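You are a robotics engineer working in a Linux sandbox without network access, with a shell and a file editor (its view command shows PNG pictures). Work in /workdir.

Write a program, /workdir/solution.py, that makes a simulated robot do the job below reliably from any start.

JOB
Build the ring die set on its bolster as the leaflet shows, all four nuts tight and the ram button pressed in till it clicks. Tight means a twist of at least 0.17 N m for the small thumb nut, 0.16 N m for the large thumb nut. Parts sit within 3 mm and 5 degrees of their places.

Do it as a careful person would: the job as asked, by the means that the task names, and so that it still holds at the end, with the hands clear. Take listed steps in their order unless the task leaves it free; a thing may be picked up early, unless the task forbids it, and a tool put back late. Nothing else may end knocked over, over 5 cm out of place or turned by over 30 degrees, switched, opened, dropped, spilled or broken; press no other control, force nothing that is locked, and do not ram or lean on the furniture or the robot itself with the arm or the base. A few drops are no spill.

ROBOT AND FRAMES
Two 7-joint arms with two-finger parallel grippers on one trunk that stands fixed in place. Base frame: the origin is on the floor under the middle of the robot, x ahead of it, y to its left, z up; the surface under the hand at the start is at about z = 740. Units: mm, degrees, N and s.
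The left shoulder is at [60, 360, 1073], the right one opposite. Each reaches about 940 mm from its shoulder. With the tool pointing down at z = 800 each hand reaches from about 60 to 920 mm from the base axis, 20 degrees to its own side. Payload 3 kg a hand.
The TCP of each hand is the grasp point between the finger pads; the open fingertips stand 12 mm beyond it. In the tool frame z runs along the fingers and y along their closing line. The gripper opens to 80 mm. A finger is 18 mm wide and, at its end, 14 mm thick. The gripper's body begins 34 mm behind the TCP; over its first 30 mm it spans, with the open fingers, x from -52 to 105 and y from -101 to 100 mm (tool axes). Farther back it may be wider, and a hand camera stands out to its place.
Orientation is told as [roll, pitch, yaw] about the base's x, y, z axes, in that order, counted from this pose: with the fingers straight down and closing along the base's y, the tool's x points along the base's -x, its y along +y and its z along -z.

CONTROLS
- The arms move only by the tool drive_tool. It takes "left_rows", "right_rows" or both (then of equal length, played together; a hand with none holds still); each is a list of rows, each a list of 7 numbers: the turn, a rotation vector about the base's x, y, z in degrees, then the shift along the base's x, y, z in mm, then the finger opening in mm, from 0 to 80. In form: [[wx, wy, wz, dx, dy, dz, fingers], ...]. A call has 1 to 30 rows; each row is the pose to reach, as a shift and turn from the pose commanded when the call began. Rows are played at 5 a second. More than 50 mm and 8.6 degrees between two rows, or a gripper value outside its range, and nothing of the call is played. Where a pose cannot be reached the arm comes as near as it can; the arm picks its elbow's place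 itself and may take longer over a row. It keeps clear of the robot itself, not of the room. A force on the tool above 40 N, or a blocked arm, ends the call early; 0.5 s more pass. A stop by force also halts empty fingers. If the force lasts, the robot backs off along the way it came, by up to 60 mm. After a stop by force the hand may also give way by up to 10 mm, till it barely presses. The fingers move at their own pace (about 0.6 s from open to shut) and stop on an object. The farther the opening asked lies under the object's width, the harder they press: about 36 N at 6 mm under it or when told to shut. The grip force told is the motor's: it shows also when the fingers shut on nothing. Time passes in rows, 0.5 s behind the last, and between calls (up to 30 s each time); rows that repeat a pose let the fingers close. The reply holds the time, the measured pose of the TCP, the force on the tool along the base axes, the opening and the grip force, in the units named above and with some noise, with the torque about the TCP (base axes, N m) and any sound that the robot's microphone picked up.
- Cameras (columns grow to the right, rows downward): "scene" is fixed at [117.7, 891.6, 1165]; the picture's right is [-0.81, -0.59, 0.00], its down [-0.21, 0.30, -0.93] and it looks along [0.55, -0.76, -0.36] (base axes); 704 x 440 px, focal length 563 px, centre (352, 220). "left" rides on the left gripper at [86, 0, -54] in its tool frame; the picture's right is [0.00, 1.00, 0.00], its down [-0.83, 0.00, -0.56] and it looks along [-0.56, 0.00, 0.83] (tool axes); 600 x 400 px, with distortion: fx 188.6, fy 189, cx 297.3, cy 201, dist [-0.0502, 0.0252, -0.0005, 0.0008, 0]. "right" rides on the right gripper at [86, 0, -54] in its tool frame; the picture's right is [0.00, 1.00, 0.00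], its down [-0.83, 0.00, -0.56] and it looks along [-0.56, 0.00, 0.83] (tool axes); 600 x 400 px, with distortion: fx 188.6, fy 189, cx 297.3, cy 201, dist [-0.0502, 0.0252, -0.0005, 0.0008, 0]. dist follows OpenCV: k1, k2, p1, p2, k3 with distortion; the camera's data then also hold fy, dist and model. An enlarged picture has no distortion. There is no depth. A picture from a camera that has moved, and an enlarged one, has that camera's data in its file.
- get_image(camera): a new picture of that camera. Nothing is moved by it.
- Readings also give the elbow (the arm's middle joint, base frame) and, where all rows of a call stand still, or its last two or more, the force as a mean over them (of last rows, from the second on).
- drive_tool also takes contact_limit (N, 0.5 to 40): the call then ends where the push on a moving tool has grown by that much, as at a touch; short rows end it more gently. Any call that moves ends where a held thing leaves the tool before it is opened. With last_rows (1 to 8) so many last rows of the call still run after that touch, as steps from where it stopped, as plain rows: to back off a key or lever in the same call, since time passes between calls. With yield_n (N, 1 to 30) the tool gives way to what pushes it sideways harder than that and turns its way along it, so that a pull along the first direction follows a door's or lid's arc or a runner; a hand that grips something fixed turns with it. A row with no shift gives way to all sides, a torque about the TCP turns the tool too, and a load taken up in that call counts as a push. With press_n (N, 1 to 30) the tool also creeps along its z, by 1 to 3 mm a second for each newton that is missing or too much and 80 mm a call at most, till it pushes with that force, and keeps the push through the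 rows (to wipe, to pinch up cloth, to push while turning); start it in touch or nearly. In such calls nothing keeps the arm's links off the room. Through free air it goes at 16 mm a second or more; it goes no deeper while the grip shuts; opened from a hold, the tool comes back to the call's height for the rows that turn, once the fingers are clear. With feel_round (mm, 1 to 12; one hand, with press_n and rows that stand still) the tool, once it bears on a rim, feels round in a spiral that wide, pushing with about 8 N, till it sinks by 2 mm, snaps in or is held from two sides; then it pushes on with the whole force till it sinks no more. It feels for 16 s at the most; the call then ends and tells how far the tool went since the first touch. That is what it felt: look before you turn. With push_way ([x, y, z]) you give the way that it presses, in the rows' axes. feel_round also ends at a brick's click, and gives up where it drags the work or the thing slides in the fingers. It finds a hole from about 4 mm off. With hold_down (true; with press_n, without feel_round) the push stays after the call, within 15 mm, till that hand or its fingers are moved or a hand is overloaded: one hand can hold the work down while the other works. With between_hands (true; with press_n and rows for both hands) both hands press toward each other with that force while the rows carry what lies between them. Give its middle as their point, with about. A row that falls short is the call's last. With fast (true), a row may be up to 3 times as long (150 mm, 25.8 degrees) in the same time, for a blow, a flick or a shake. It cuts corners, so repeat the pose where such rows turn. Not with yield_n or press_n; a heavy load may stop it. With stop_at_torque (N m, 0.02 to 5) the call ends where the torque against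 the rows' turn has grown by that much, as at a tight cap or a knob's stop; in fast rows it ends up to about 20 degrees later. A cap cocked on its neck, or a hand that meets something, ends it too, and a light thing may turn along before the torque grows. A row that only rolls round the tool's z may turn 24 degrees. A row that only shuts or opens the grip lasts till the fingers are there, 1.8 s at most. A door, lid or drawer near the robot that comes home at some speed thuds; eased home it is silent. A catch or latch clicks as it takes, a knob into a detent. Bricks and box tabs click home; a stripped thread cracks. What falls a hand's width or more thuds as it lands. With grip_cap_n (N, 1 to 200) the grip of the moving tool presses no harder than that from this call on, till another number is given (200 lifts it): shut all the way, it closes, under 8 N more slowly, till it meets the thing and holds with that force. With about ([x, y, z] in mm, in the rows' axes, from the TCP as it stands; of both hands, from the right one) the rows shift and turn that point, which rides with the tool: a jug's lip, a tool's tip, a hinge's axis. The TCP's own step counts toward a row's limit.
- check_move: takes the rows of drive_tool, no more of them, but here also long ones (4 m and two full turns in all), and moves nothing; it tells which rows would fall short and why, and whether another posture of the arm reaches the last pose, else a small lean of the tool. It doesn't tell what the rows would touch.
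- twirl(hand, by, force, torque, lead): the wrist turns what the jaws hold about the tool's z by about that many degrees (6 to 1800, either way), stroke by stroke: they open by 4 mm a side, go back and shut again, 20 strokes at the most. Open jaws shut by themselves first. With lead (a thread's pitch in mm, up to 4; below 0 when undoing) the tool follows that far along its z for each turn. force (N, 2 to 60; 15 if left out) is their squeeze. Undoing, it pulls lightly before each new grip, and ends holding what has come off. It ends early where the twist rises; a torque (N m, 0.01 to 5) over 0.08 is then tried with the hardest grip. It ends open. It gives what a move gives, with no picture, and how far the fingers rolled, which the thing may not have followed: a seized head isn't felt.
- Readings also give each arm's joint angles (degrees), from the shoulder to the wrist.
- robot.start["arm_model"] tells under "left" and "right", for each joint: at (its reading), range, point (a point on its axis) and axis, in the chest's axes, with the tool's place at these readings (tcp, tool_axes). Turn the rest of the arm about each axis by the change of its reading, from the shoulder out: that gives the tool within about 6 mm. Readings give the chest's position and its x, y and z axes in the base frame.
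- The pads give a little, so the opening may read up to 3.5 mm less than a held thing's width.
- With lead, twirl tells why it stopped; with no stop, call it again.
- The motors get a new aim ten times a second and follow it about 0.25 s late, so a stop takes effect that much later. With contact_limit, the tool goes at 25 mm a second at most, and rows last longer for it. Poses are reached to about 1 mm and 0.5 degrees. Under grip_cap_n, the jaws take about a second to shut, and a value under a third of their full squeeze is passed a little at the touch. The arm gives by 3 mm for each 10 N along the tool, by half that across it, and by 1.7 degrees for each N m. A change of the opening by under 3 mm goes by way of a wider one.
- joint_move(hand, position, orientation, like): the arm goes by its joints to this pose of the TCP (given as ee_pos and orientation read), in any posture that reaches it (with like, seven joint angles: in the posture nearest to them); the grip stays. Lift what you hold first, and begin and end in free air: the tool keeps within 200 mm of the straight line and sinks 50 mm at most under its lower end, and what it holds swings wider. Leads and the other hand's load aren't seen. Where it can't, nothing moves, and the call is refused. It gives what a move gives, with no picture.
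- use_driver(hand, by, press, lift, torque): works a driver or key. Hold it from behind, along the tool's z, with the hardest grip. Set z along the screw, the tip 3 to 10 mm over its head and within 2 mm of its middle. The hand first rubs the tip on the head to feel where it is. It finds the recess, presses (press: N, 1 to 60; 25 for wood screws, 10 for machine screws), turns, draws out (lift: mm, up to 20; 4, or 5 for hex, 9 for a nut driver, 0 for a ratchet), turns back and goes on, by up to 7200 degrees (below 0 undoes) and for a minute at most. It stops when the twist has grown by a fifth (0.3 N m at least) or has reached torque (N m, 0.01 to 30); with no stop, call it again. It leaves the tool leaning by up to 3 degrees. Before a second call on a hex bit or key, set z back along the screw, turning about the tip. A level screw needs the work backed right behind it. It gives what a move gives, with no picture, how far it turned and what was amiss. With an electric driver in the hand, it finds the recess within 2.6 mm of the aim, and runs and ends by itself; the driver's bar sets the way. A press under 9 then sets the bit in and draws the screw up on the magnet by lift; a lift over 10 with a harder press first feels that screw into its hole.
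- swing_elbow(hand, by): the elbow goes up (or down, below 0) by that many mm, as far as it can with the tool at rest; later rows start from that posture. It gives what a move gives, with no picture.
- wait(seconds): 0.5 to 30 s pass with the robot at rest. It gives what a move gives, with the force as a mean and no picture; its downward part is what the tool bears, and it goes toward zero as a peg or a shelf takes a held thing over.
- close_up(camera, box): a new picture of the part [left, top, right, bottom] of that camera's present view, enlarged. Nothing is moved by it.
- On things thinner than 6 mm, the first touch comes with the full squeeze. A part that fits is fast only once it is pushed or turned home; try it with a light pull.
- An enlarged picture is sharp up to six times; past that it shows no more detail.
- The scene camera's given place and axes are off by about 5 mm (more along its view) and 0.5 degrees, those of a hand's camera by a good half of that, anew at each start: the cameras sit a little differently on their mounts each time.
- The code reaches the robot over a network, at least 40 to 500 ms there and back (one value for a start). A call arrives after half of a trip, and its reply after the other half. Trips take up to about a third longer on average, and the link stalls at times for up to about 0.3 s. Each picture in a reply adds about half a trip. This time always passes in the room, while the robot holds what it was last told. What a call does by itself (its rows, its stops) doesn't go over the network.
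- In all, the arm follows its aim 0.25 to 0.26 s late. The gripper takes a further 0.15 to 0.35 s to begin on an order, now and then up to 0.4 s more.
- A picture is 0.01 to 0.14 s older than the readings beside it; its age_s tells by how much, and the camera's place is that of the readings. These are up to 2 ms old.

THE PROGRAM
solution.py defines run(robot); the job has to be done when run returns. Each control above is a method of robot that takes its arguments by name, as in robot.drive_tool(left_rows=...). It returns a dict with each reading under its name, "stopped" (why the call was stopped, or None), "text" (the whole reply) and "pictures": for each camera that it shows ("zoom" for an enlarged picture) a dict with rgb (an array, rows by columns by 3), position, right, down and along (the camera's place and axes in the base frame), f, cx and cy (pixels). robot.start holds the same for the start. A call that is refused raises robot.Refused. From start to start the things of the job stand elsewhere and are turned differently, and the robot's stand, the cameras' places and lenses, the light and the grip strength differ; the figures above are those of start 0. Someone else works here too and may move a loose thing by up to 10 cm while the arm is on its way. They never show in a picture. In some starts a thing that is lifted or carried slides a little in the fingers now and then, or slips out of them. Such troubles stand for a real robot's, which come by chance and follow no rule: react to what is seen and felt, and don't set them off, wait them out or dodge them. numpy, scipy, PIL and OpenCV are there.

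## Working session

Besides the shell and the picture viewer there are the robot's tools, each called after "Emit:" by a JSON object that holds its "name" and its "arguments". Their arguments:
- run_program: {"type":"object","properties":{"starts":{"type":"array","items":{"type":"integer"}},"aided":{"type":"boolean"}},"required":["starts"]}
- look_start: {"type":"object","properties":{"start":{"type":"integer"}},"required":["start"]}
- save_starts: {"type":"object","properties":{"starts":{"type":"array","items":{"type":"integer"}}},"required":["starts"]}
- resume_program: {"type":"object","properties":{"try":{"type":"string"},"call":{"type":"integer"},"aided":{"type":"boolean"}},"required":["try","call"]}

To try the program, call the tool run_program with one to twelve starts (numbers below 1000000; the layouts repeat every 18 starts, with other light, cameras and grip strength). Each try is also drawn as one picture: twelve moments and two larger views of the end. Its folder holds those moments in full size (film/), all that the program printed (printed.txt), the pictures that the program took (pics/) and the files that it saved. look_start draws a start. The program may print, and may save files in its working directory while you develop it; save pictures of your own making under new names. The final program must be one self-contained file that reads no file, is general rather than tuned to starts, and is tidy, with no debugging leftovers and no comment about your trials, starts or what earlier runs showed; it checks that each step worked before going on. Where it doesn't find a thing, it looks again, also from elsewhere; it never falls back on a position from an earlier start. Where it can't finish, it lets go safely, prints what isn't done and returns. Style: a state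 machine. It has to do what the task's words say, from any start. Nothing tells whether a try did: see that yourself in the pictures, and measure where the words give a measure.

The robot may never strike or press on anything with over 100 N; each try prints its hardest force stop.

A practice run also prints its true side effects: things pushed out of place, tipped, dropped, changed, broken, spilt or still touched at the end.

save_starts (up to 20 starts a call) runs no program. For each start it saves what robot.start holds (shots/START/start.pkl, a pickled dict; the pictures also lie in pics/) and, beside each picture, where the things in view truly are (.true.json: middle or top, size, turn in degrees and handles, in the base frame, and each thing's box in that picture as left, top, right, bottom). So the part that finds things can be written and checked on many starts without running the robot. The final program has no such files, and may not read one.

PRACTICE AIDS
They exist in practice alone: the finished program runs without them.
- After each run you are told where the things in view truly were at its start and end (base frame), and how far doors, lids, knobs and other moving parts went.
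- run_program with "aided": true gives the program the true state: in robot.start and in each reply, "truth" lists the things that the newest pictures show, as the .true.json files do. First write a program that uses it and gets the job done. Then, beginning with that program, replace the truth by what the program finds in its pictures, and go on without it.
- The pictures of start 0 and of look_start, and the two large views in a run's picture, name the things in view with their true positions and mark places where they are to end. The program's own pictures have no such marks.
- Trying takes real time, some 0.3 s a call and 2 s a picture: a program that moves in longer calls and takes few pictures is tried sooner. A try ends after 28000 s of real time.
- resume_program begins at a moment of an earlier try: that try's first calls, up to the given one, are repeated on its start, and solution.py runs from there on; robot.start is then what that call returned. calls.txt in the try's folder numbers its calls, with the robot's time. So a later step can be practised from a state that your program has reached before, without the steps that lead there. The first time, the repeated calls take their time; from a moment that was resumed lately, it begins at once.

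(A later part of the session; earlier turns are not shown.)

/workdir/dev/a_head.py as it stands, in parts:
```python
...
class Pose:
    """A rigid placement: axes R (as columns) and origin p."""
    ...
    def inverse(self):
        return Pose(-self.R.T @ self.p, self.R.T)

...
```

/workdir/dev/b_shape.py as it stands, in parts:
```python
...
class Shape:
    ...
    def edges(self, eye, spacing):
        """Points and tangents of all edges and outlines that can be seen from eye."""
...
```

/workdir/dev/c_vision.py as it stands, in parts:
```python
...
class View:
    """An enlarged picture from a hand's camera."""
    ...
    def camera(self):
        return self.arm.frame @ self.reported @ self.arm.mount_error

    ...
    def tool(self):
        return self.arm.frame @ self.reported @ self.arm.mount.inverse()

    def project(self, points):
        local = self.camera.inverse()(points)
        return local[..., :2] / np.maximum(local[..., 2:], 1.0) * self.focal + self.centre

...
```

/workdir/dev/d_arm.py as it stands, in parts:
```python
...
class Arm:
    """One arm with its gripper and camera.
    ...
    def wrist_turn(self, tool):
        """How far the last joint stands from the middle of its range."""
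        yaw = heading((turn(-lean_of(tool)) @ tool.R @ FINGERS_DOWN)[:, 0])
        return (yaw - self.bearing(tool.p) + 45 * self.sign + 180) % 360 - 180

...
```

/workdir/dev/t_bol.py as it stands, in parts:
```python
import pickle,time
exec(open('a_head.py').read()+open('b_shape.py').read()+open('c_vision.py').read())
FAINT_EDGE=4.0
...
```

Emit:
{"name": "run_program", "arguments": {"starts": [0,1,2,3,4,5,6,7,8,9,10,11]}}

```text
start 0: the program ran to its end; ended at 92 s after 67 calls; force stops 0; side effects: none; picture: runs/011_start0/film.png
truly, at the start (base frame, mm): core rod middle [774.0, 157.0, 779.0], turned 131.0 degrees; pressure pad middle [585.0, -55.0, 745.0], turned -176.0 degrees; lower punch middle [550.0, 169.0, 765.0], turned 115.0 degrees; clamp strap middle [449.0, 154.0, 744.0], turned -10.0 degrees; die spring middle [724.0, -150.0, 761.0], turned 67.0 degrees; guide bush middle [642.0, -312.0, 748.0], turned -84.0 degrees; stop collar middle [797.0, 100.0, 757.0], turned -147.0 degrees; die spring middle [746.0, 5.0, 761.0], turned 35.0 degrees; guide bush middle [634.0, 0.0, 748.0], turned 70.0 degrees; stop collar middle [609.0, -209.0, 757.0], turned 107.0 degrees; die plate middle [663.0, 322.0, 746.0], turned 65.0 degrees; ring die middle [685.0, -74.0, 752.0], turned 17.0 degrees; top plate middle [540.0, 490.0, 745.0], turned -5.0 degrees; upper punch middle [787.0, -53.0, 764.0], turned -87.0 degrees; ram button middle [737.0, -255.0, 771.0], turned 169.0 degrees; small thumb nut middle [504.0, -71.0, 748.0], turned 63.0 degrees
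truly, at the end (base frame, mm): core rod middle [774.0, 157.0, 779.0], turned 131.0 degrees; pressure pad middle [585.0, -55.0, 745.0], turned -176.0 degrees; lower punch middle [550.0, 169.0, 765.0], turned 115.0 degrees; clamp strap middle [449.0, 154.0, 744.0], turned -10.0 degrees; die spring middle [724.0, -150.0, 761.0], turned 67.0 degrees; guide bush middle [642.0, -312.0, 748.0], turned -84.0 degrees; stop collar middle [797.0, 100.0, 757.0], turned -147.0 degrees; die spring middle [746.0, 5.0, 761.0], turned 35.0 degrees; guide bush middle [634.0, 0.0, 748.0], turned 70.0 degrees; stop collar middle [609.0, -209.0, 757.0], turned 107.0 degrees; die plate middle [663.0, 322.0, 746.0], turned 65.0 degrees; ring die middle [685.0, -74.0, 752.0], turned 17.0 degrees; top plate middle [540.0, 490.0, 745.0], turned -5.0 degrees; upper punch middle [787.0, -53.0, 764.0], turned -87.0 degrees; ram button middle [737.0, -255.0, 771.0], turned 169.0 degrees; small thumb nut middle [504.0, -71.0, 748.0], turned 63.0 degrees
[666. 137. 740.] [np.float64(0.59), np.float64(0.19), np.float64(0.17), np.float64(0.16)]
stop left 330 -20.203398781552654 0 None [-3.9  0.9  0.1]
stop right 250 39.36017974748353 -15 None [-15.2 -32.7   2.2]

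start 1: the program ran to its end; ended at 105 s after 67 calls; force stops 0; side effects: none; picture: runs/011_start1/film.png
truly, at the start (base frame, mm): core rod middle [465.0, -46.0, 779.0], turned 11.0 degrees; pressure pad middle [487.0, 7.0, 745.0], turned -92.0 degrees; lower punch middle [486.0, 94.0, 765.0], turned 149.0 degrees; clamp strap middle [676.0, 238.0, 744.0], turned -125.0 degrees; die spring middle [555.0, -170.0, 761.0], turned -16.0 degrees; guide bush middle [788.0, -168.0, 748.0], turned 67.0 degrees; stop collar middle [732.0, 36.0, 757.0], turned 44.0 degrees; die spring middle [678.0, -53.0, 761.0], turned 95.0 degrees; guide bush middle [405.0, -155.0, 748.0], turned 66.0 degrees; stop collar middle [425.0, 89.0, 757.0], turned -8.0 degrees; die plate middle [506.0, 235.0, 746.0], turned -16.0 degrees; ring die middle [684.0, -167.0, 752.0], turned 50.0 degrees; top plate middle [464.0, 492.0, 745.0], turned -73.0 degrees; upper punch middle [667.0, -103.0, 764.0], turned -2.0 degrees; ram button middle [622.0, -275.0, 771.0], turned -166.0 degrees; small thumb nut middle [779.0, -274.0, 748.0], turned -147.0 degrees
truly, at the end (base frame, mm): core rod middle [465.0, -46.0, 779.0], turned 11.0 degrees; pressure pad middle [487.0, 7.0, 745.0], turned -92.0 degrees; lower punch middle [486.0, 94.0, 765.0], turned 149.0 degrees; clamp strap middle [676.0, 238.0, 744.0], turned -125.0 degrees; die spring middle [555.0, -170.0, 761.0], turned -16.0 degrees; guide bush middle [788.0, -168.0, 748.0], turned 67.0 degrees; stop collar middle [732.0, 36.0, 757.0], turned 44.0 degrees; die spring middle [678.0, -53.0, 761.0], turned 95.0 degrees; guide bush middle [405.0, -155.0, 748.0], turned 66.0 degrees; stop collar middle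 [425.0, 89.0, 757.0], turned -8.0 degrees; die plate middle [506.0, 235.0, 746.0], turned -16.0 degrees; ring die middle [684.0, -167.0, 752.0], turned 50.0 degrees; top plate middle [464.0, 492.0, 745.0], turned -73.0 degrees; upper punch middle [667.0, -103.0, 764.0], turned -2.0 degrees; ram button middle [622.0, -275.0, 771.0], turned -166.0 degrees; small thumb nut middle [779.0, -274.0, 748.0], turned -147.0 degrees
[615.  83. 740.] [np.float64(0.38), np.float64(0.13), np.float64(0.12), np.float64(0.08)]

start 2: the program ran to its end; ended at 100 s after 67 calls; force stops 0; side effects: none; picture: runs/011_start2/film.png
truly, at the start (base frame, mm): core rod middle [702.0, 109.0, 779.0], turned -39.0 degrees; pressure pad middle [401.0, -74.0, 745.0], turned 34.0 degrees; lower punch middle [673.0, -151.0, 765.0], turned -28.0 degrees; clamp strap middle [734.0, 227.0, 744.0], turned 49.0 degrees; die spring middle [789.0, -155.0, 761.0], turned -23.0 degrees; guide bush middle [868.0, -366.0, 748.0], turned -16.0 degrees; stop collar middle [538.0, -177.0, 757.0], turned -109.0 degrees; die spring middle [582.0, -291.0, 761.0], turned -70.0 degrees; guide bush middle [785.0, -69.0, 748.0], turned 25.0 degrees; stop collar middle [502.0, 61.0, 757.0], turned -112.0 degrees; die plate middle [417.0, 349.0, 746.0], turned -22.0 degrees; ring die middle [608.0, -202.0, 752.0], turned 38.0 degrees; top plate middle [711.0, 381.0, 745.0], turned -146.0 degrees; upper punch middle [532.0, -110.0, 764.0], turned 168.0 degrees; ram button middle [659.0, -293.0, 771.0], turned -167.0 degrees; small thumb nut middle [469.0, -57.0, 748.0], turned -127.0 degrees
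truly, at the end (base frame, mm): core rod middle [702.0, 109.0, 779.0], turned -39.0 degrees; pressure pad middle [401.0, -74.0, 745.0], turned 34.0 degrees; lower punch middle [673.0, -151.0, 765.0], turned -28.0 degrees; clamp strap middle [734.0, 227.0, 744.0], turned 49.0 degrees; die spring middle [789.0, -155.0, 761.0], turned -23.0 degrees; guide bush middle [868.0, -366.0, 748.0], turned -16.0 degrees; stop collar middle [538.0, -177.0, 757.0], turned -109.0 degrees; die spring middle [582.0, -291.0, 761.0], turned -70.0 degrees; guide bush middle [785.0, -69.0, 748.0], turned 25.0 degrees; stop collar middle [502.0, 61.0, 757.0], turned -112.0 degrees; die plate middle [417.0, 349.0, 746.0], turned -22.0 degrees; ring die middle [608.0, -202.0, 752.0], turned 38.0 degrees; top plate middle [711.0, 381.0, 745.0], turned -146.0 degrees; upper punch middle [532.0, -110.0, 764.0], turned 168.0 degrees; ram button middle [659.0, -293.0, 771.0], turned -167.0 degrees; small thumb nut middle [469.0, -57.0, 748.0], turned -127.0 degrees
[613.  87. 740.] [np.float64(0.55), np.float64(0.15), np.float64(0.14), np.float64(0.09)]

start 3: the program ran to its end; ended at 116 s after 67 calls; force stops 0; side effects: none; picture: runs/011_start3/film.png
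truly, at the start (base frame, mm): core rod middle [658.0, -432.0, 779.0], turned 157.0 degrees; pressure pad middle [695.0, -273.0, 745.0], turned 36.0 degrees; lower punch middle [435.0, -273.0, 765.0], turned 22.0 degrees; clamp strap middle [536.0, 235.0, 744.0], turned 92.0 degrees; die spring middle [520.0, 7.0, 761.0], turned -2.0 degrees; guide bush middle [397.0, 76.0, 748.0], turned 103.0 degrees; stop collar middle [535.0, -90.0, 757.0], turned 43.0 degrees; die spring middle [404.0, -151.0, 761.0], turned -10.0 degrees; guide bush middle [723.0, -201.0, 748.0], turned -47.0 degrees; stop collar middle [717.0, -88.0, 757.0], turned 105.0 degrees; die plate middle [736.0, 175.0, 746.0], turned 84.0 degrees; ring die middle [490.0, 95.0, 752.0], turned -60.0 degrees; top plate middle [739.0, 444.0, 745.0], turned 146.0 degrees; upper punch middle [791.0, -193.0, 764.0], turned 159.0 degrees; ram button middle [522.0, -239.0, 771.0], turned -143.0 degrees; small thumb nut middle [751.0, 3.0, 748.0], turned 130.0 degrees
truly, at the end (base frame, mm): core rod middle [658.0, -432.0, 779.0], turned 157.0 degrees; pressure pad middle [695.0, -273.0, 745.0], turned 36.0 degrees; lower punch middle [435.0, -273.0, 765.0], turned 22.0 degrees; clamp strap middle [536.0, 235.0, 744.0], turned 92.0 degrees; die spring middle [520.0, 7.0, 761.0], turned -2.0 degrees; guide bush middle [397.0, 76.0, 748.0], turned 103.0 degrees; stop collar middle [535.0, -90.0, 757.0], turned 43.0 degrees; die spring middle [404.0, -151.0, 761.0], turned -10.0 degrees; guide bush middle [723.0, -201.0, 748.0], turned -47.0 degrees; stop collar middle [717.0, -88.0, 757.0], turned 105.0 degrees; die plate middle [736.0, 175.0, 746.0], turned 84.0 degrees; ring die middle [490.0, 95.0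, 752.0], turned -60.0 degrees; top plate middle [739.0, 444.0, 745.0], turned 146.0 degrees; upper punch middle [791.0, -193.0, 764.0], turned 159.0 degrees; ram button middle [522.0, -239.0, 771.0], turned -143.0 degrees; small thumb nut middle [751.0, 3.0, 748.0], turned 130.0 degrees
[614.  88. 740.] [np.float64(0.37), np.float64(0.19), np.float64(0.17), np.float64(0.15)]

start 4: the program ran to its end; ended at 103 s after 67 calls; force stops 0; side effects: none; picture: runs/011_start4/film.png
truly, at the start (base frame, mm): core rod middle [502.0, -65.0, 779.0], turned 100.0 degrees; pressure pad middle [550.0, -231.0, 745.0], turned -122.0 degrees; lower punch middle [441.0, 51.0, 765.0], turned 159.0 degrees; clamp strap middle [654.0, 209.0, 744.0], turned 124.0 degrees; die spring middle [542.0, -126.0, 761.0], turned 139.0 degrees; guide bush middle [342.0, -74.0, 748.0], turned -42.0 degrees; stop collar middle [707.0, 72.0, 757.0], turned 99.0 degrees; die spring middle [768.0, -185.0, 761.0], turned -71.0 degrees; guide bush middle [659.0, -229.0, 748.0], turned 148.0 degrees; stop collar middle [851.0, -328.0, 757.0], turned -146.0 degrees; die plate middle [482.0, 268.0, 746.0], turned 165.0 degrees; ring die middle [522.0, 52.0, 752.0], turned 79.0 degrees; top plate middle [697.0, 425.0, 745.0], turned 90.0 degrees; upper punch middle [796.0, -236.0, 764.0], turned 12.0 degrees; ram button middle [550.0, -347.0, 771.0], turned 178.0 degrees; small thumb nut middle [616.0, -146.0, 748.0], turned -7.0 degrees
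truly, at the end (base frame, mm): core rod middle [502.0, -65.0, 779.0], turned 100.0 degrees; pressure pad middle [550.0, -231.0, 745.0], turned -122.0 degrees; lower punch middle [441.0, 51.0, 765.0], turned 159.0 degrees; clamp strap middle [654.0, 209.0, 744.0], turned 124.0 degrees; die spring middle [542.0, -126.0, 761.0], turned 139.0 degrees; guide bush middle [342.0, -74.0, 748.0], turned -42.0 degrees; stop collar middle [707.0, 72.0, 757.0], turned 99.0 degrees; die spring middle [768.0, -185.0, 761.0], turned -71.0 degrees; guide bush middle [659.0, -229.0, 748.0], turned 148.0 degrees; stop collar middle [851.0, -328.0, 757.0], turned -146.0 degrees; die plate middle [482.0, 268.0, 746.0], turned 165.0 degrees; ring die middle [522.0, 52.0, 752.0], turned 79.0 degrees; top plate middle [697.0, 425.0, 745.0], turned 90.0 degrees; upper punch middle [796.0, -236.0, 764.0], turned 12.0 degrees; ram button middle [550.0, -347.0, 771.0], turned 178.0 degrees; small thumb nut middle [616.0, -146.0, 748.0], turned -7.0 degrees
[616.  36. 740.] [np.float64(0.48), np.float64(0.18), np.float64(0.09), np.float64(0.08)]

start 5: the program ran to its end; ended at 94 s after 67 calls; force stops 0; side effects: none; picture: runs/011_start5/film.png
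truly, at the start (base frame, mm): core rod middle [804.0, -344.0, 779.0], turned -79.0 degrees; pressure pad middle [534.0, -162.0, 745.0], turned 174.0 degrees; lower punch middle [587.0, -349.0, 765.0], turned -152.0 degrees; clamp strap middle [889.0, 294.0, 744.0], turned 144.0 degrees; die spring middle [643.0, -295.0, 761.0], turned -106.0 degrees; guide bush middle [474.0, -15.0, 748.0], turned 132.0 degrees; stop collar middle [682.0, -226.0, 757.0], turned -168.0 degrees; die spring middle [486.0, -258.0, 761.0], turned -51.0 degrees; guide bush middle [431.0, -348.0, 748.0], turned -21.0 degrees; stop collar middle [650.0, -158.0, 757.0], turned -101.0 degrees; die plate middle [655.0, 246.0, 746.0], turned -10.0 degrees; ring die middle [446.0, -174.0, 752.0], turned 11.0 degrees; top plate middle [610.0, 432.0, 745.0], turned -168.0 degrees; upper punch middle [620.0, -234.0, 764.0], turned -157.0 degrees; ram button middle [576.0, -439.0, 771.0], turned -161.0 degrees; small thumb nut middle [746.0, -18.0, 748.0], turned -144.0 degrees
truly, at the end (base frame, mm): core rod middle [804.0, -344.0, 779.0], turned -79.0 degrees; pressure pad middle [534.0, -162.0, 745.0], turned 174.0 degrees; lower punch middle [587.0, -349.0, 765.0], turned -152.0 degrees; clamp strap middle [889.0, 294.0, 744.0], turned 144.0 degrees; die spring middle [643.0, -295.0, 761.0], turned -106.0 degrees; guide bush middle [474.0, -15.0, 748.0], turned 132.0 degrees; stop collar middle [682.0, -226.0, 757.0], turned -168.0 degrees; die spring middle [486.0, -258.0, 761.0], turned -51.0 degrees; guide bush middle [431.0, -348.0, 748.0], turned -21.0 degrees; stop collar middle [650.0, -158.0, 757.0], turned -101.0 degrees; die plate middle [655.0, 246.0, 746.0], turned -10.0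 degrees; ring die middle [446.0, -174.0, 752.0], turned 11.0 degrees; top plate middle [610.0, 432.0, 745.0], turned -168.0 degrees; upper punch middle [620.0, -234.0, 764.0], turned -157.0 degrees; ram button middle [576.0, -439.0, 771.0], turned -161.0 degrees; small thumb nut middle [746.0, -18.0, 748.0], turned -144.0 degrees
[612. -12. 740.] [np.float64(0.31), np.float64(0.15), np.float64(0.14), np.float64(0.14)]

start 6: the program ran to its end; ended at 92 s after 67 calls; force stops 0; side effects: none; picture: runs/011_start6/film.png
truly, at the start (base frame, mm): core rod middle [721.0, -178.0, 779.0], turned 169.0 degrees; pressure pad middle [898.0, -174.0, 745.0], turned -39.0 degrees; lower punch middle [466.0, 128.0, 765.0], turned -151.0 degrees; clamp strap middle [663.0, 275.0, 744.0], turned -88.0 degrees; die spring middle [666.0, -51.0, 761.0], turned -65.0 degrees; guide bush middle [607.0, -116.0, 748.0], turned 5.0 degrees; stop collar middle [510.0, -69.0, 757.0], turned -43.0 degrees; die spring middle [732.0, 126.0, 761.0], turned -120.0 degrees; guide bush middle [750.0, -376.0, 748.0], turned -81.0 degrees; stop collar middle [550.0, -320.0, 757.0], turned 87.0 degrees; die plate middle [418.0, 269.0, 746.0], turned -114.0 degrees; ring die middle [656.0, -315.0, 752.0], turned -150.0 degrees; top plate middle [556.0, 443.0, 745.0], turned 0.0 degrees; upper punch middle [470.0, -277.0, 764.0], turned 58.0 degrees; ram button middle [582.0, -228.0, 771.0], turned -150.0 degrees; small thumb nut middle [457.0, -154.0, 748.0], turned -81.0 degrees
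truly, at the end (base frame, mm): core rod middle [721.0, -178.0, 779.0], turned 169.0 degrees; pressure pad middle [898.0, -174.0, 745.0], turned -39.0 degrees; lower punch middle [466.0, 128.0, 765.0], turned -151.0 degrees; clamp strap middle [663.0, 275.0, 744.0], turned -88.0 degrees; die spring middle [666.0, -51.0, 761.0], turned -65.0 degrees; guide bush middle [607.0, -116.0, 748.0], turned 5.0 degrees; stop collar middle [510.0, -69.0, 757.0], turned -43.0 degrees; die spring middle [732.0, 126.0, 761.0], turned -120.0 degrees; guide bush middle [750.0, -376.0, 748.0], turned -81.0 degrees; stop collar middle [550.0, -320.0, 757.0], turned 87.0 degrees; die plate middle [418.0, 269.0, 746.0], turned -114.0 degrees; ring die middle [656.0, -315.0, 752.0], turned -150.0 degrees; top plate middle [556.0, 443.0, 745.0], turned 0.0 degrees; upper punch middle [470.0, -277.0, 764.0], turned 58.0 degrees; ram button middle [582.0, -228.0, 771.0], turned -150.0 degrees; small thumb nut middle [457.0, -154.0, 748.0], turned -81.0 degrees
[614.  84. 740.] [np.float64(0.41), np.float64(0.18), np.float64(0.14), np.float64(0.06)]

start 7: the program ran to its end; ended at 91 s after 67 calls; force stops 0; side effects: none; picture: runs/011_start7/film.png
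truly, at the start (base frame, mm): core rod middle [473.0, -127.0, 779.0], turned -112.0 degrees; pressure pad middle [798.0, -293.0, 745.0], turned 105.0 degrees; lower punch middle [741.0, -126.0, 765.0], turned 105.0 degrees; clamp strap middle [655.0, 178.0, 744.0], turned -94.0 degrees; die spring middle [578.0, -340.0, 761.0], turned -5.0 degrees; guide bush middle [690.0, -325.0, 748.0], turned -160.0 degrees; stop collar middle [556.0, -200.0, 757.0], turned 148.0 degrees; die spring middle [558.0, -102.0, 761.0], turned 176.0 degrees; guide bush middle [651.0, -94.0, 748.0], turned 176.0 degrees; stop collar middle [496.0, -61.0, 757.0], turned -144.0 degrees; die plate middle [620.0, 287.0, 746.0], turned -6.0 degrees; ring die middle [778.0, 30.0, 752.0], turned -73.0 degrees; top plate middle [888.0, 447.0, 745.0], turned 5.0 degrees; upper punch middle [636.0, -154.0, 764.0], turned 108.0 degrees; ram button middle [577.0, -397.0, 771.0], turned 177.0 degrees; small thumb nut middle [830.0, -239.0, 748.0], turned -2.0 degrees
truly, at the end (base frame, mm): core rod middle [473.0, -127.0, 779.0], turned -112.0 degrees; pressure pad middle [798.0, -293.0, 745.0], turned 105.0 degrees; lower punch middle [741.0, -126.0, 765.0], turned 105.0 degrees; clamp strap middle [655.0, 178.0, 744.0], turned -94.0 degrees; die spring middle [578.0, -340.0, 761.0], turned -5.0 degrees; guide bush middle [690.0, -325.0, 748.0], turned -160.0 degrees; stop collar middle [556.0, -200.0, 757.0], turned 148.0 degrees; die spring middle [558.0, -102.0, 761.0], turned 176.0 degrees; guide bush middle [651.0, -94.0, 748.0], turned 176.0 degrees; stop collar middle [496.0, -61.0, 757.0], turned -144.0 degrees; die plate middle [620.0, 287.0, 746.0], turned -6.0 degrees; ring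 die middle [778.0, 30.0, 752.0], turned -73.0 degrees; top plate middle [888.0, 447.0, 745.0], turned 5.0 degrees; upper punch middle [636.0, -154.0, 764.0], turned 108.0 degrees; ram button middle [577.0, -397.0, 771.0], turned 177.0 degrees; small thumb nut middle [830.0, -239.0, 748.0], turned -2.0 degrees
[667.  33. 740.] [np.float64(0.57), np.float64(0.19), np.float64(0.18), np.float64(0.12)]
stop right 250 -32.06752885923217 0 None [-2.1 -2.2 -0.9]

start 8: the program ran to its end; ended at 105 s after 67 calls; force stops 0; side effects: none; picture: runs/011_start8/film.png
truly, at the start (base frame, mm): core rod middle [648.0, -219.0, 779.0], turned 37.0 degrees; pressure pad middle [489.0, -127.0, 745.0], turned 162.0 degrees; lower punch middle [420.0, -272.0, 765.0], turned -91.0 degrees; clamp strap middle [451.0, -40.0, 744.0], turned 87.0 degrees; die spring middle [870.0, -317.0, 761.0], turned 32.0 degrees; guide bush middle [739.0, -342.0, 748.0], turned -150.0 degrees; stop collar middle [486.0, -428.0, 757.0], turned 68.0 degrees; die spring middle [742.0, -187.0, 761.0], turned -32.0 degrees; guide bush middle [485.0, -220.0, 748.0], turned 139.0 degrees; stop collar middle [584.0, -339.0, 757.0], turned 159.0 degrees; die plate middle [843.0, 268.0, 746.0], turned 0.0 degrees; ring die middle [759.0, -22.0, 752.0], turned -150.0 degrees; top plate middle [532.0, 314.0, 745.0], turned 67.0 degrees; upper punch middle [770.0, -533.0, 764.0], turned 5.0 degrees; ram button middle [590.0, -540.0, 771.0], turned -169.0 degrees; small thumb nut middle [855.0, -414.0, 748.0], turned 168.0 degrees
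truly, at the end (base frame, mm): core rod middle [648.0, -219.0, 779.0], turned 37.0 degrees; pressure pad middle [489.0, -127.0, 745.0], turned 162.0 degrees; lower punch middle [420.0, -272.0, 765.0], turned -91.0 degrees; clamp strap middle [451.0, -40.0, 744.0], turned 87.0 degrees; die spring middle [870.0, -317.0, 761.0], turned 32.0 degrees; guide bush middle [739.0, -342.0, 748.0], turned -150.0 degrees; stop collar middle [486.0, -428.0, 757.0], turned 68.0 degrees; die spring middle [742.0, -187.0, 761.0], turned -32.0 degrees; guide bush middle [485.0, -220.0, 748.0], turned 139.0 degrees; stop collar middle [584.0, -339.0, 757.0], turned 159.0 degrees; die plate middle [843.0, 268.0, 746.0], turned 0.0 degrees; ring die middle [759.0, -22.0, 752.0], turned -150.0 degrees; top plate middle [532.0, 314.0, 745.0], turned 67.0 degrees; upper punch middle [770.0, -533.0, 764.0], turned 5.0 degrees; ram button middle [590.0, -540.0, 771.0], turned -169.0 degrees; small thumb nut middle [855.0, -414.0, 748.0], turned 168.0 degrees
[ 617. -114.  740.] [np.float64(0.4), np.float64(0.14), np.float64(0.13), np.float64(0.11)]
stop left 250 -40.362490014179855 -15 None [-6.8  2.1  2.3]

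start 9: the program ran to its end; ended at 95 s after 67 calls; force stops 0; side effects: none; picture: runs/011_start9/film.png
truly, at the start (base frame, mm): core rod middle [736.0, -259.0, 779.0], turned -176.0 degrees; pressure pad middle [575.0, -389.0, 745.0], turned 80.0 degrees; lower punch middle [439.0, -134.0, 765.0], turned -84.0 degrees; clamp strap middle [613.0, 281.0, 744.0], turned 5.0 degrees; die spring middle [522.0, -314.0, 761.0], turned -7.0 degrees; guide bush middle [448.0, 157.0, 748.0], turned -55.0 degrees; stop collar middle [716.0, 70.0, 757.0], turned 113.0 degrees; die spring middle [525.0, -44.0, 761.0], turned 40.0 degrees; guide bush middle [825.0, -208.0, 748.0], turned 23.0 degrees; stop collar middle [647.0, -68.0, 757.0], turned -20.0 degrees; die plate middle [495.0, 475.0, 746.0], turned -43.0 degrees; ring die middle [616.0, -209.0, 752.0], turned 130.0 degrees; top plate middle [718.0, 507.0, 745.0], turned -179.0 degrees; upper punch middle [550.0, -160.0, 764.0], turned 49.0 degrees; ram button middle [666.0, -360.0, 771.0], turned -150.0 degrees; small thumb nut middle [732.0, -43.0, 748.0], turned -86.0 degrees
truly, at the end (base frame, mm): core rod middle [736.0, -259.0, 779.0], turned -176.0 degrees; pressure pad middle [575.0, -389.0, 745.0], turned 80.0 degrees; lower punch middle [439.0, -134.0, 765.0], turned -84.0 degrees; clamp strap middle [613.0, 281.0, 744.0], turned 5.0 degrees; die spring middle [522.0, -314.0, 761.0], turned -7.0 degrees; guide bush middle [448.0, 157.0, 748.0], turned -55.0 degrees; stop collar middle [716.0, 70.0, 757.0], turned 113.0 degrees; die spring middle [525.0, -44.0, 761.0], turned 40.0 degrees; guide bush middle [825.0, -208.0, 748.0], turned 23.0 degrees; stop collar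 middle [647.0, -68.0, 757.0], turned -20.0 degrees; die plate middle [495.0, 475.0, 746.0], turned -43.0 degrees; ring die middle [616.0, -209.0, 752.0], turned 130.0 degrees; top plate middle [718.0, 507.0, 745.0], turned -179.0 degrees; upper punch middle [550.0, -160.0, 764.0], turned 49.0 degrees; ram button middle [666.0, -360.0, 771.0], turned -150.0 degrees; small thumb nut middle [732.0, -43.0, 748.0], turned -86.0 degrees
[618.  85. 740.] [np.float64(0.34), np.float64(0.1), np.float64(0.06), np.float64(0.06)]

start 10: the program ran to its end; ended at 92 s after 67 calls; force stops 0; side effects: none; picture: runs/011_start10/film.png
truly, at the start (base frame, mm): core rod middle [488.0, 168.0, 779.0], turned 68.0 degrees; pressure pad middle [499.0, 41.0, 745.0], turned 32.0 degrees; lower punch middle [618.0, -37.0, 765.0], turned -125.0 degrees; clamp strap middle [441.0, 219.0, 744.0], turned 91.0 degrees; die spring middle [823.0, -61.0, 761.0], turned 7.0 degrees; guide bush middle [753.0, 145.0, 748.0], turned -53.0 degrees; stop collar middle [749.0, -274.0, 757.0], turned 175.0 degrees; die spring middle [404.0, -59.0, 761.0], turned -168.0 degrees; guide bush middle [561.0, -268.0, 748.0], turned 145.0 degrees; stop collar middle [507.0, -90.0, 757.0], turned -75.0 degrees; die plate middle [550.0, 436.0, 746.0], turned 61.0 degrees; ring die middle [465.0, 107.0, 752.0], turned 63.0 degrees; top plate middle [626.0, 657.0, 745.0], turned -41.0 degrees; upper punch middle [681.0, -32.0, 764.0], turned -21.0 degrees; ram button middle [609.0, -196.0, 771.0], turned -171.0 degrees; small thumb nut middle [757.0, -156.0, 748.0], turned 118.0 degrees
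truly, at the end (base frame, mm): core rod middle [488.0, 168.0, 779.0], turned 68.0 degrees; pressure pad middle [499.0, 41.0, 745.0], turned 32.0 degrees; lower punch middle [618.0, -37.0, 765.0], turned -125.0 degrees; clamp strap middle [441.0, 219.0, 744.0], turned 91.0 degrees; die spring middle [823.0, -61.0, 761.0], turned 7.0 degrees; guide bush middle [753.0, 145.0, 748.0], turned -53.0 degrees; stop collar middle [749.0, -274.0, 757.0], turned 175.0 degrees; die spring middle [404.0, -59.0, 761.0], turned -168.0 degrees; guide bush middle [561.0, -268.0, 748.0], turned 145.0 degrees; stop collar middle [507.0, -90.0, 757.0], turned -75.0 degrees; die plate middle [550.0, 436.0, 746.0], turned 61.0 degrees; ring die middle [465.0, 107.0, 752.0], turned 63.0 degrees; top plate middle [626.0, 657.0, 745.0], turned -41.0 degrees; upper punch middle [681.0, -32.0, 764.0], turned -21.0 degrees; ram button middle [609.0, -196.0, 771.0], turned -171.0 degrees; small thumb nut middle [757.0, -156.0, 748.0], turned 118.0 degrees
[613. 189. 740.] [np.float64(0.51), np.float64(0.21), np.float64(0.19), np.float64(0.17)]
stop right 330 44.81557495963295 0 None [-3.6 -0.6  0.8]
stop right 250 44.81557495963295 -15 None [ -6.9 -33.4   3.7]
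stop right 300 9.815574959632947 20 None [-3.3 -0.7  0.8]

start 11: the program ran to its end; ended at 80 s after 67 calls; force stops 0; side effects: none; picture: runs/011_start11/film.png
truly, at the start (base frame, mm): core rod middle [372.0, -22.0, 779.0], turned 67.0 degrees; pressure pad middle [688.0, -263.0, 745.0], turned 172.0 degrees; lower punch middle [583.0, -53.0, 765.0], turned -35.0 degrees; clamp strap middle [752.0, 67.0, 744.0], turned -170.0 degrees; die spring middle [482.0, -347.0, 761.0], turned -178.0 degrees; guide bush middle [511.0, 155.0, 748.0], turned 107.0 degrees; stop collar middle [638.0, -152.0, 757.0], turned 62.0 degrees; die spring middle [642.0, -88.0, 761.0], turned 134.0 degrees; guide bush middle [857.0, -255.0, 748.0], turned 0.0 degrees; stop collar middle [382.0, -241.0, 757.0], turned 115.0 degrees; die plate middle [373.0, 198.0, 746.0], turned -161.0 degrees; ring die middle [735.0, -422.0, 752.0], turned 92.0 degrees; top plate middle [703.0, 255.0, 745.0], turned -25.0 degrees; upper punch middle [758.0, -192.0, 764.0], turned -67.0 degrees; ram button middle [552.0, -227.0, 771.0], turned 174.0 degrees; small thumb nut middle [781.0, -240.0, 748.0], turned -175.0 degrees
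truly, at the end (base frame, mm): core rod middle [372.0, -22.0, 779.0], turned 67.0 degrees; pressure pad middle [688.0, -263.0, 745.0], turned 172.0 degrees; lower punch middle [583.0, -53.0, 765.0], turned -35.0 degrees; clamp strap middle [752.0, 67.0, 744.0], turned -170.0 degrees; die spring middle [482.0, -347.0, 761.0], turned -178.0 degrees; guide bush middle [511.0, 155.0, 748.0], turned 107.0 degrees; stop collar middle [638.0, -152.0, 757.0], turned 62.0 degrees; die spring middle [642.0, -88.0, 761.0], turned 134.0 degrees; guide bush middle [857.0, -255.0, 748.0], turned 0.0 degrees; stop collar middle [382.0, -241.0, 757.0], turned 115.0 degrees; die plate middle [373.0, 198.0, 746.0], turned -161.0 degrees; ring die middle [735.0, -422.0, 752.0], turned 92.0 degrees; top plate middle [703.0, 255.0, 745.0], turned -25.0 degrees; upper punch middle [758.0, -192.0, 764.0], turned -67.0 degrees; ram button middle [552.0, -227.0, 771.0], turned 174.0 degrees; small thumb nut middle [781.0, -240.0, 748.0], turned -175.0 degrees
[881. 203. 740.] [np.float64(0.23), np.float64(0.2), np.float64(0.11), np.float64(0.08)]
stop left 250 54.203969953946704 0 None [-29.5  18.6  47.3]
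stop left 250 -10.796030046053296 -15 None [-64.  -21.6   9.8]
stop left 250 -75.79603004605329 0 None [-15.   10.4   3.2]
stop right 330 34.459881957483326 0 None [ -93.5 -138.9    5.1]
stop right 250 99.45988195748333 0 None [-142.9 -150.4   75.9]
stop right 300 69.45988195748333 20 None [-95.3 -61.4  54.5]
stop right 250 34.459881957483326 -15 None [-155.  -181.3   70.8]
stop right 300 -0.5401180425166743 20 None [ -20.8 -157.1   49.6]
stop right 250 -30.540118042516674 0 None [-116.6 -165.3   65.9]
```

```bash
cd /workdir; cat > dev/lib.py <<'E'
# dev-only helpers
import pickle,json,glob,time,sys,os
sys.path.insert(0,'/workdir/dev')
def source(*names): return ''.join(open(f'/workdir/dev/{n}.py').read() for n in names)
exec(source('a_head','b_shape','c_vision','d_arm'))
def sheet(ims,out,cols=3,scale=1):
    ims=[cv2.resize(i,None,fx=scale,fy=scale,interpolation=cv2.INTER_AREA) if scale!=1 else i for i in ims]
    h=max(i.shape[0] for i in ims);w=max(i.shape[1] for i in ims);rows=-(-len(ims)//cols);S=np.zeros((rows*h,cols*w,3),np.uint8)
    for j,i in enumerate(ims): S[j//cols*h:j//cols*h+i.shape[0],j%cols*w:j%cols*w+i.shape[1]]=i
    cv2.imwrite(out,S[...,::-1])
def load(k):
    d=pickle.load(open(sorted(glob.glob(f'/workdir/runs/01[12]_start{k}/data.pkl'))[-1],'rb'))
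    class R: start=d['start']
    arms={s:Arm(R,s) for s in('left','right')}
    V={}
    for tag,side,p,r in d['log']:
        v=View(p,arms[side]);v.reply=r;V.setdefault(tag,[]).append(v)
    return arms,V,Pose(*d['bol'])
def truth(k):
    T={}
    for c in ['scene','left','right']:
        for t in json.load(open(f'/workdir/shots/{k%18}/pics/000_{c}.true.json'))['things']:
            T[(t['name'],tuple(t['centre']))]=t
    return list(T.values())
def draw(v,items,k=1,colour=(0,255,255)):
    im=cv2.resize(v.rgb,None,fx=k,fy=k,interpolation=cv2.INTER_CUBIC) if k!=1 else v.rgb.copy()
    for sh,pose in items:
        P,_=sh.edges(pose.inverse()(v.camera.p),np.linalg.norm(pose.p-v.camera.p)/v.focal*4/k)
        for u in (v.project(pose(P))+.5)*k-.5:
            if abs(u).max()<1e4: cv2.circle(im,(int(round(u[0])),int(round(u[1]))),0,colour,1)
    return im
E
cd dev; python3 - <<'E'
from lib import *
arms,V,bol=load(11)
sheet([v.rgb for v in V['survey']]+[V['leaflet'][0].rgb,load(3)[1]['leaflet'][0].rgb],'../pics/m.png',4,0.75)
E
```

```text
(no output)
```

View /workdir/pics/m.png

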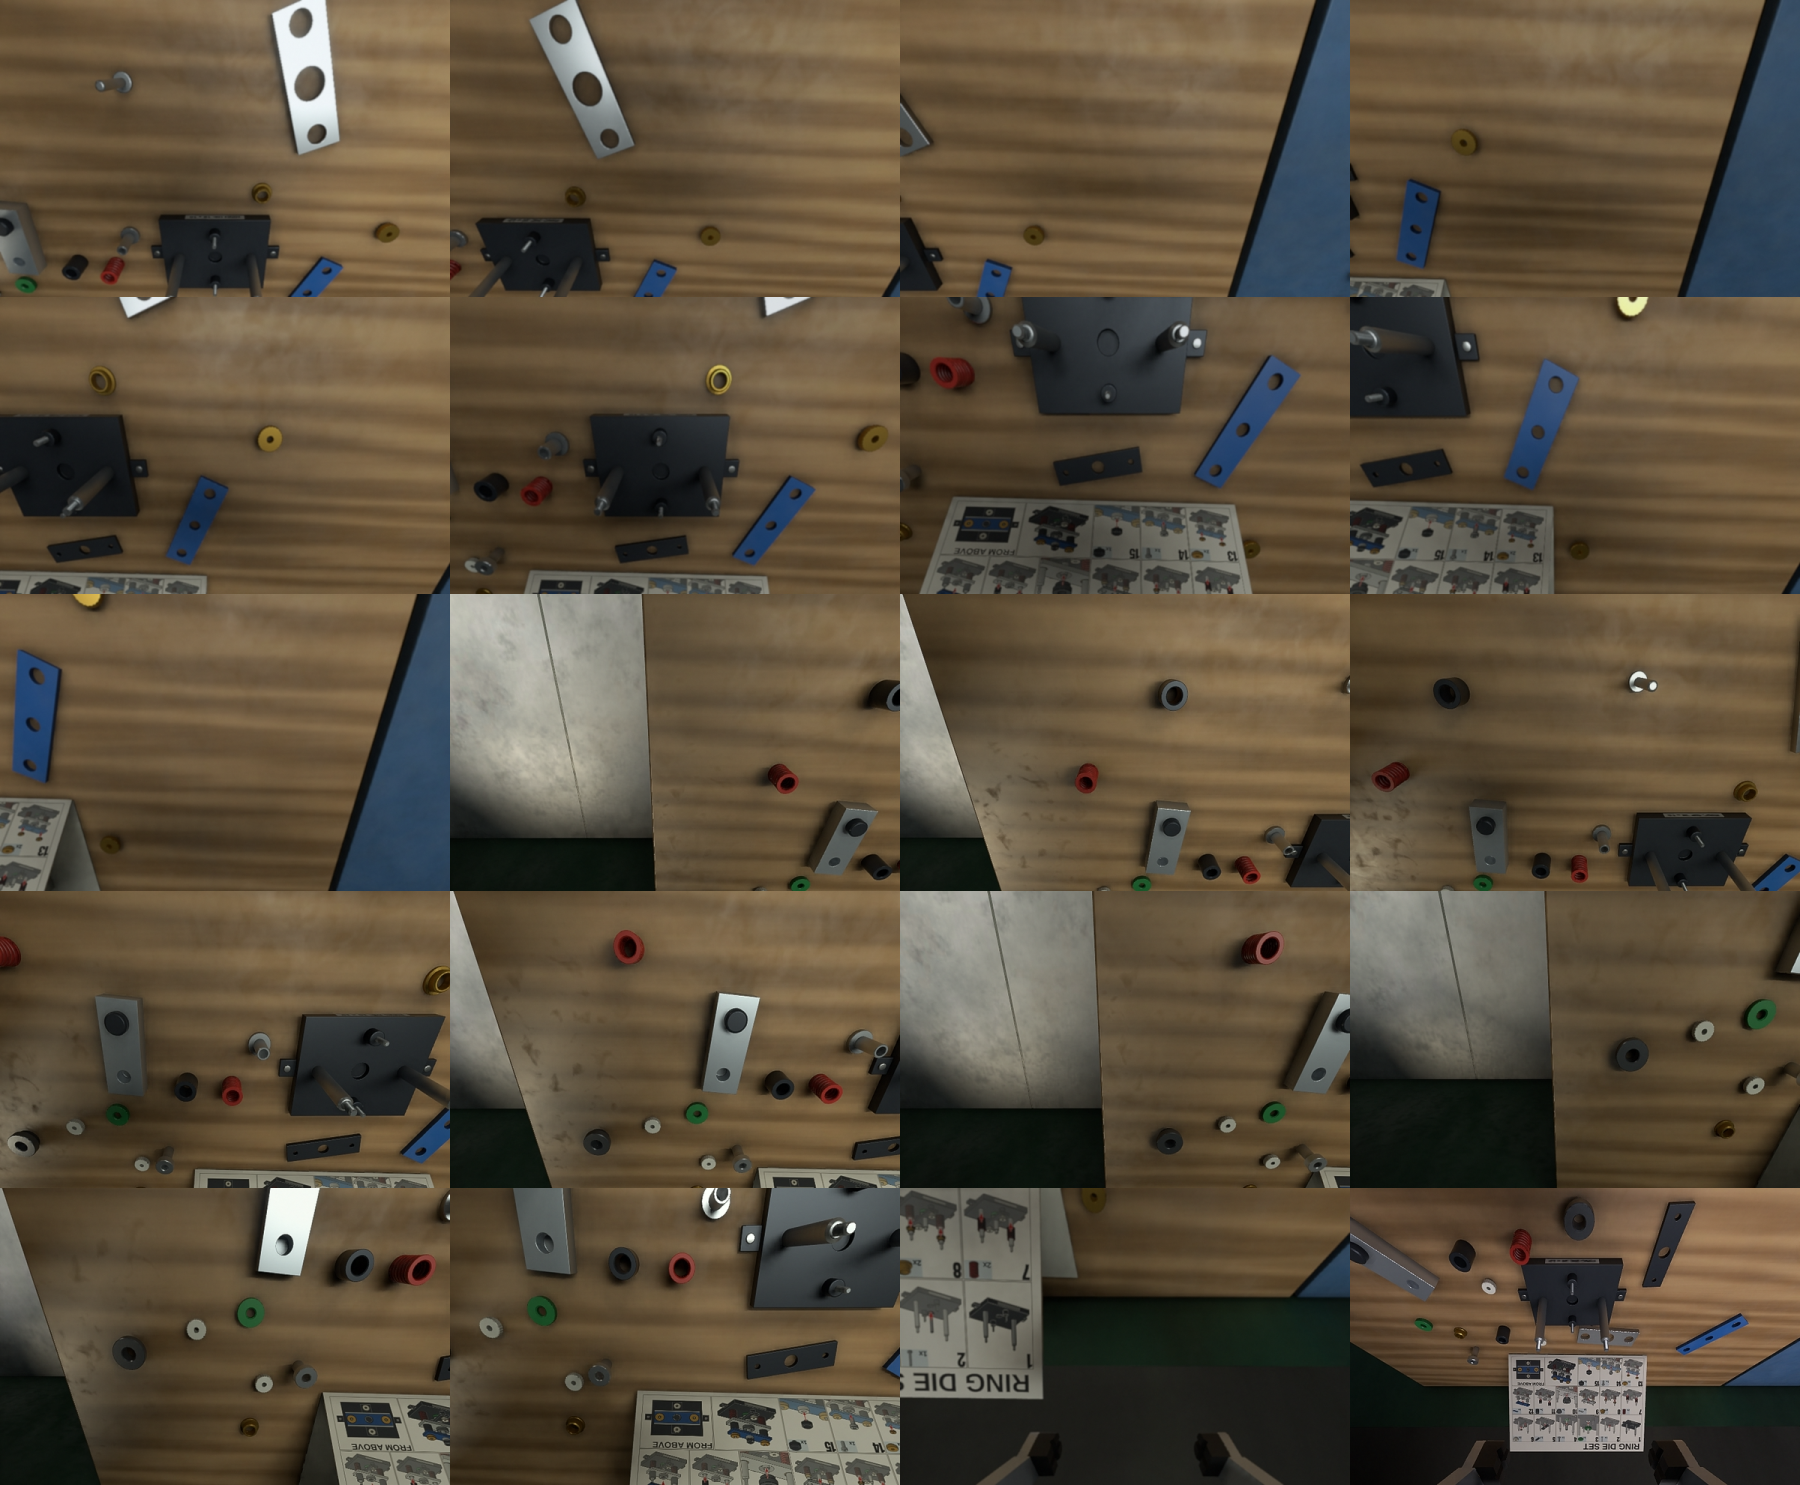

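```bash
cd /workdir/dev; python3 - <<'E'
from lib import *
np.set_printoptions(suppress=True,linewidth=200)
for k in (0,10,3):
    arms,V,bol=load(k)
    print(k)
    T=[]
    for a in arms.values():
        for i,x in enumerate((440,580,720)):
            for y in (100,300,500)[::(1 if (i%2==0)==(a.sign>0) else -1)]: T.append((x,y*a.sign,1066))
    E=np.array([np.array(v.reply[v.arm.side+'_ee_pos'])-t for v,t in zip(V['survey'],T)])
    S=np.array([v.tool.p-np.array(v.reply[v.arm.side+'_ee_pos']) for v in V['survey']+V['cal']])
    print(E.T.round(1));print(S.T.round(1))
    if k==0:
        for v in V['cal']: print(v.arm.side,v.reply[v.arm.side+'_joint angles'],round(v.arm.wrist_turn(v.tool)),v.reply['time'])
E
sed -n 1,70p ../runs/011_start0/calls.txt | cut -c1-110 | tail -32
```

```text
0
[[-1.7  1.6 -3.8  2.8  1.8 -0.5  0.4 -1.5 -2.5 -0.9  0.4 -0.8 -0.3 -1.3 -0.1  1.6  0.3 -1.1]
 [-1.4  1.5 -0.8  1.2 -1.8  0.5  2.3 -0.9  1.4 -0.8 -1.4  3.1 -0.1 -0.5  1.2 -1.1 -1.7  1.1]
 [-2.3 -0.1  0.9  0.4  2.4 -2.   0.9  1.9 -0.3 -0.1 -1.8 -0.2  0.3 -1.3  2.3 -0.2  1.3 -1.1]]
[[ 0.7  0.2  0.2  0.3  0.2  0.2 -0.   0.3  0.5 -0.3  0.   0.1 -0.1 -0.2  0.1 -0.1 -0.2 -0.1  0.3  0.2  0.6  0.5  1.   1.  -0.1 -0.2 -0.5 -0.3 -0.2  0.5]
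 [ 0.3 -0.1 -0.2  0.1  0.4  0.2 -0.  -0.   0.  -0.5 -0.3 -0.3 -0.1 -0.4 -0.4 -0.2 -0.4 -0.2  0.3 -0.4 -0.2  0.2  0.3  0.6 -0.5 -1.  -0.6 -0.7 -0.2 -0.1]
 [-0.1 -0.  -0.3 -0.2 -0.2 -0.2  0.1 -0.1 -0.2  0.2  0.   0.   0.3  0.4  0.   0.1  0.2  0.2 -0.1 -0.3 -0.4 -0.1 -0.3  0.1  0.3 -0.4 -0.  -0.2  0.2  0.2]]
left [-3.0, 8.8, 24.1, 114.1, -3.9, 57.8, 2.5] 45 53.7
left [8.1, 22.1, 15.4, 106.4, -7.3, 52.5, 71.7] 112 56.6
left [11.9, 3.4, 16.5, 133.8, -29.0, 31.3, 66.7] 87 59.2
left [5.7, 37.8, 19.5, 79.6, -11.2, 79.5, 6.1] 45 62.1
left [-23.4, 4.0, 35.2, 134.1, 23.2, 30.0, -62.5] 3 65.0
left [-9.1, 24.8, 30.4, 105.4, -15.1, 54.0, -56.9] -22 67.5
right [28.6, 35.3, 15.1, 74.1, -9.4, 71.6, 4.8] -45 74.6
right [25.2, 52.7, 22.8, 57.1, -18.6, 73.5, -59.5] 22 77.5
right [5.3, 26.4, 29.3, 105.4, 2.0, 36.3, -45.3] -5 80.0
right [33.9, 68.2, 14.0, 25.0, -9.9, 94.3, -8.7] -35 82.5
right [48.8, 23.7, -2.4, 104.4, -20.3, 38.4, 56.7] -85 85.4
right [41.0, 50.7, -0.2, 57.3, 0.3, 72.1, 66.3] -111 87.9
10
[[ 0.   1.7 -0.5 -0.5  0.9  0.5 -4.   0.7  0.2 -1.6  2.5  2.8  3.3  0.1  0.   0.9 -0.2  0.1]
 [-1.2  1.5  0.5  1.2 -0.4 -1.4 -1.3 -1.3  2.7 -1.1  2.2  1.4 -0.9  1.7 -1.2 -0.7  2.   1.6]
 [-1.1  1.3 -1.1  1.  -0.1 -1.9 -0.1  1.2  1.4 -0.8 -1.   0.5  0.7  1.4  2.5 -1.  -0.5  0.5]]
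[[-0.2 -0.2 -0.2 -0.2 -0.1 -0.3 -0.1 -0.3 -0.2  0.1 -0.  -0.2 -0.2 -0.1  0.1 -0.1  0.2 -0.3 -0.3  0.6  0.1 -0.4 -1.  -0.9  0.6  1.1  1.   0.4 -0.2 -0.1]
 [ 0.4 -0.   0.2  0.2  0.4  0.3  0.  -0.1 -0.1 -0.2 -0.4 -0.4 -0.1  0.  -0.1  0.2 -0.1 -0.3  0.6  0.3  0.1  0.2  0.5  1.  -0.5  0.  -0.4 -0.9 -0.3 -0.2]
 [ 0.1  0.1  0.3  0.3  0.3  0.4  0.6  0.2  0.3  0.3  0.3  0.2  0.4  0.2  0.4  0.2  0.2  0.2  0.   0.6  0.3  0.3  0.1 -0.   0.4  0.5  0.1  0.7 -0.3  0.7]]
3
[[-0.2  0.6 -0.3  0.3 -0.1  0.4  0.7  0.3  0.4 -0.8  0.1  0.2  1.  -1.2 -0.2  0.8 -1.  -0.5]
 [ 0.2  0.8  0.1 -0.8  0.8 -0.3  0.8 -0.1  0.5 -0.2  0.2  0.9 -0.6  0.4 -0.8  0.2  0.  -0.3]
 [ 1.  -0.9  0.9  0.4 -0.6  0.6 -0.6  0.5 -0.5 -0.2 -0.3  0.6  0.2  0.   0.3 -1.2 -0.3 -0.3]]
[[-0.1 -0.2 -0.1 -0.3  0.6 -0.4 -0.5 -0.4 -0.3  0.2 -0.1 -0.1  0.2  0.7  0.5 -0.1 -0.   0.1  0.1 -0.2  0.1 -0.   0.7  1.4 -0.4 -1.  -0.9 -0.2 -0.2  0.4]
 [ 0.3 -0.3  0.   0.3  0.4  0.5  0.1 -0.1 -0.1  0.3  0.2 -0.1  0.2  0.2  0.8  0.   0.  -0.   0.5 -0.5  0.2  0.3  0.5  1.  -0.1 -0.9 -0.3  0.2  0.2  0.2]
 [-0.3  0.  -0.1 -0.3  0.1 -0.1  0.2 -0.8 -0.1  0.4  0.1  0.3  0.5  0.1  0.3  0.3  0.2  0.2 -0.4  0.  -0.5  0.7 -0.7 -0.2  0.5  0.1  0.2  0.3  0.4  0.2]]
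36 38.9 s close_up
37 40.9 s drive_tool
38 41.0 s close_up
39 44.2 s drive_tool
40 51.2 s drive_tool
41 51.3 s close_up
42 53.7 s drive_tool
43 53.8 s close_up
44 56.6 s drive_tool
45 56.8 s close_up
46 59.2 s drive_tool
47 59.3 s close_up
48 62.1 s drive_tool
49 62.2 s close_up
50 65.0 s drive_tool
51 65.1 s close_up
52 67.5 s drive_tool
53 67.6 s close_up
54 70.8 s drive_tool
55 74.6 s drive_tool
56 74.7 s close_up
57 77.5 s drive_tool
58 77.6 s close_up
59 80.0 s drive_tool
60 80.1 s close_up
61 82.5 s drive_tool
62 82.5 s close_up
63 85.4 s drive_tool
64 85.5 s close_up
65 87.9 s drive_tool
66 88.0 s close_up
67 92.0 s drive_tool
```

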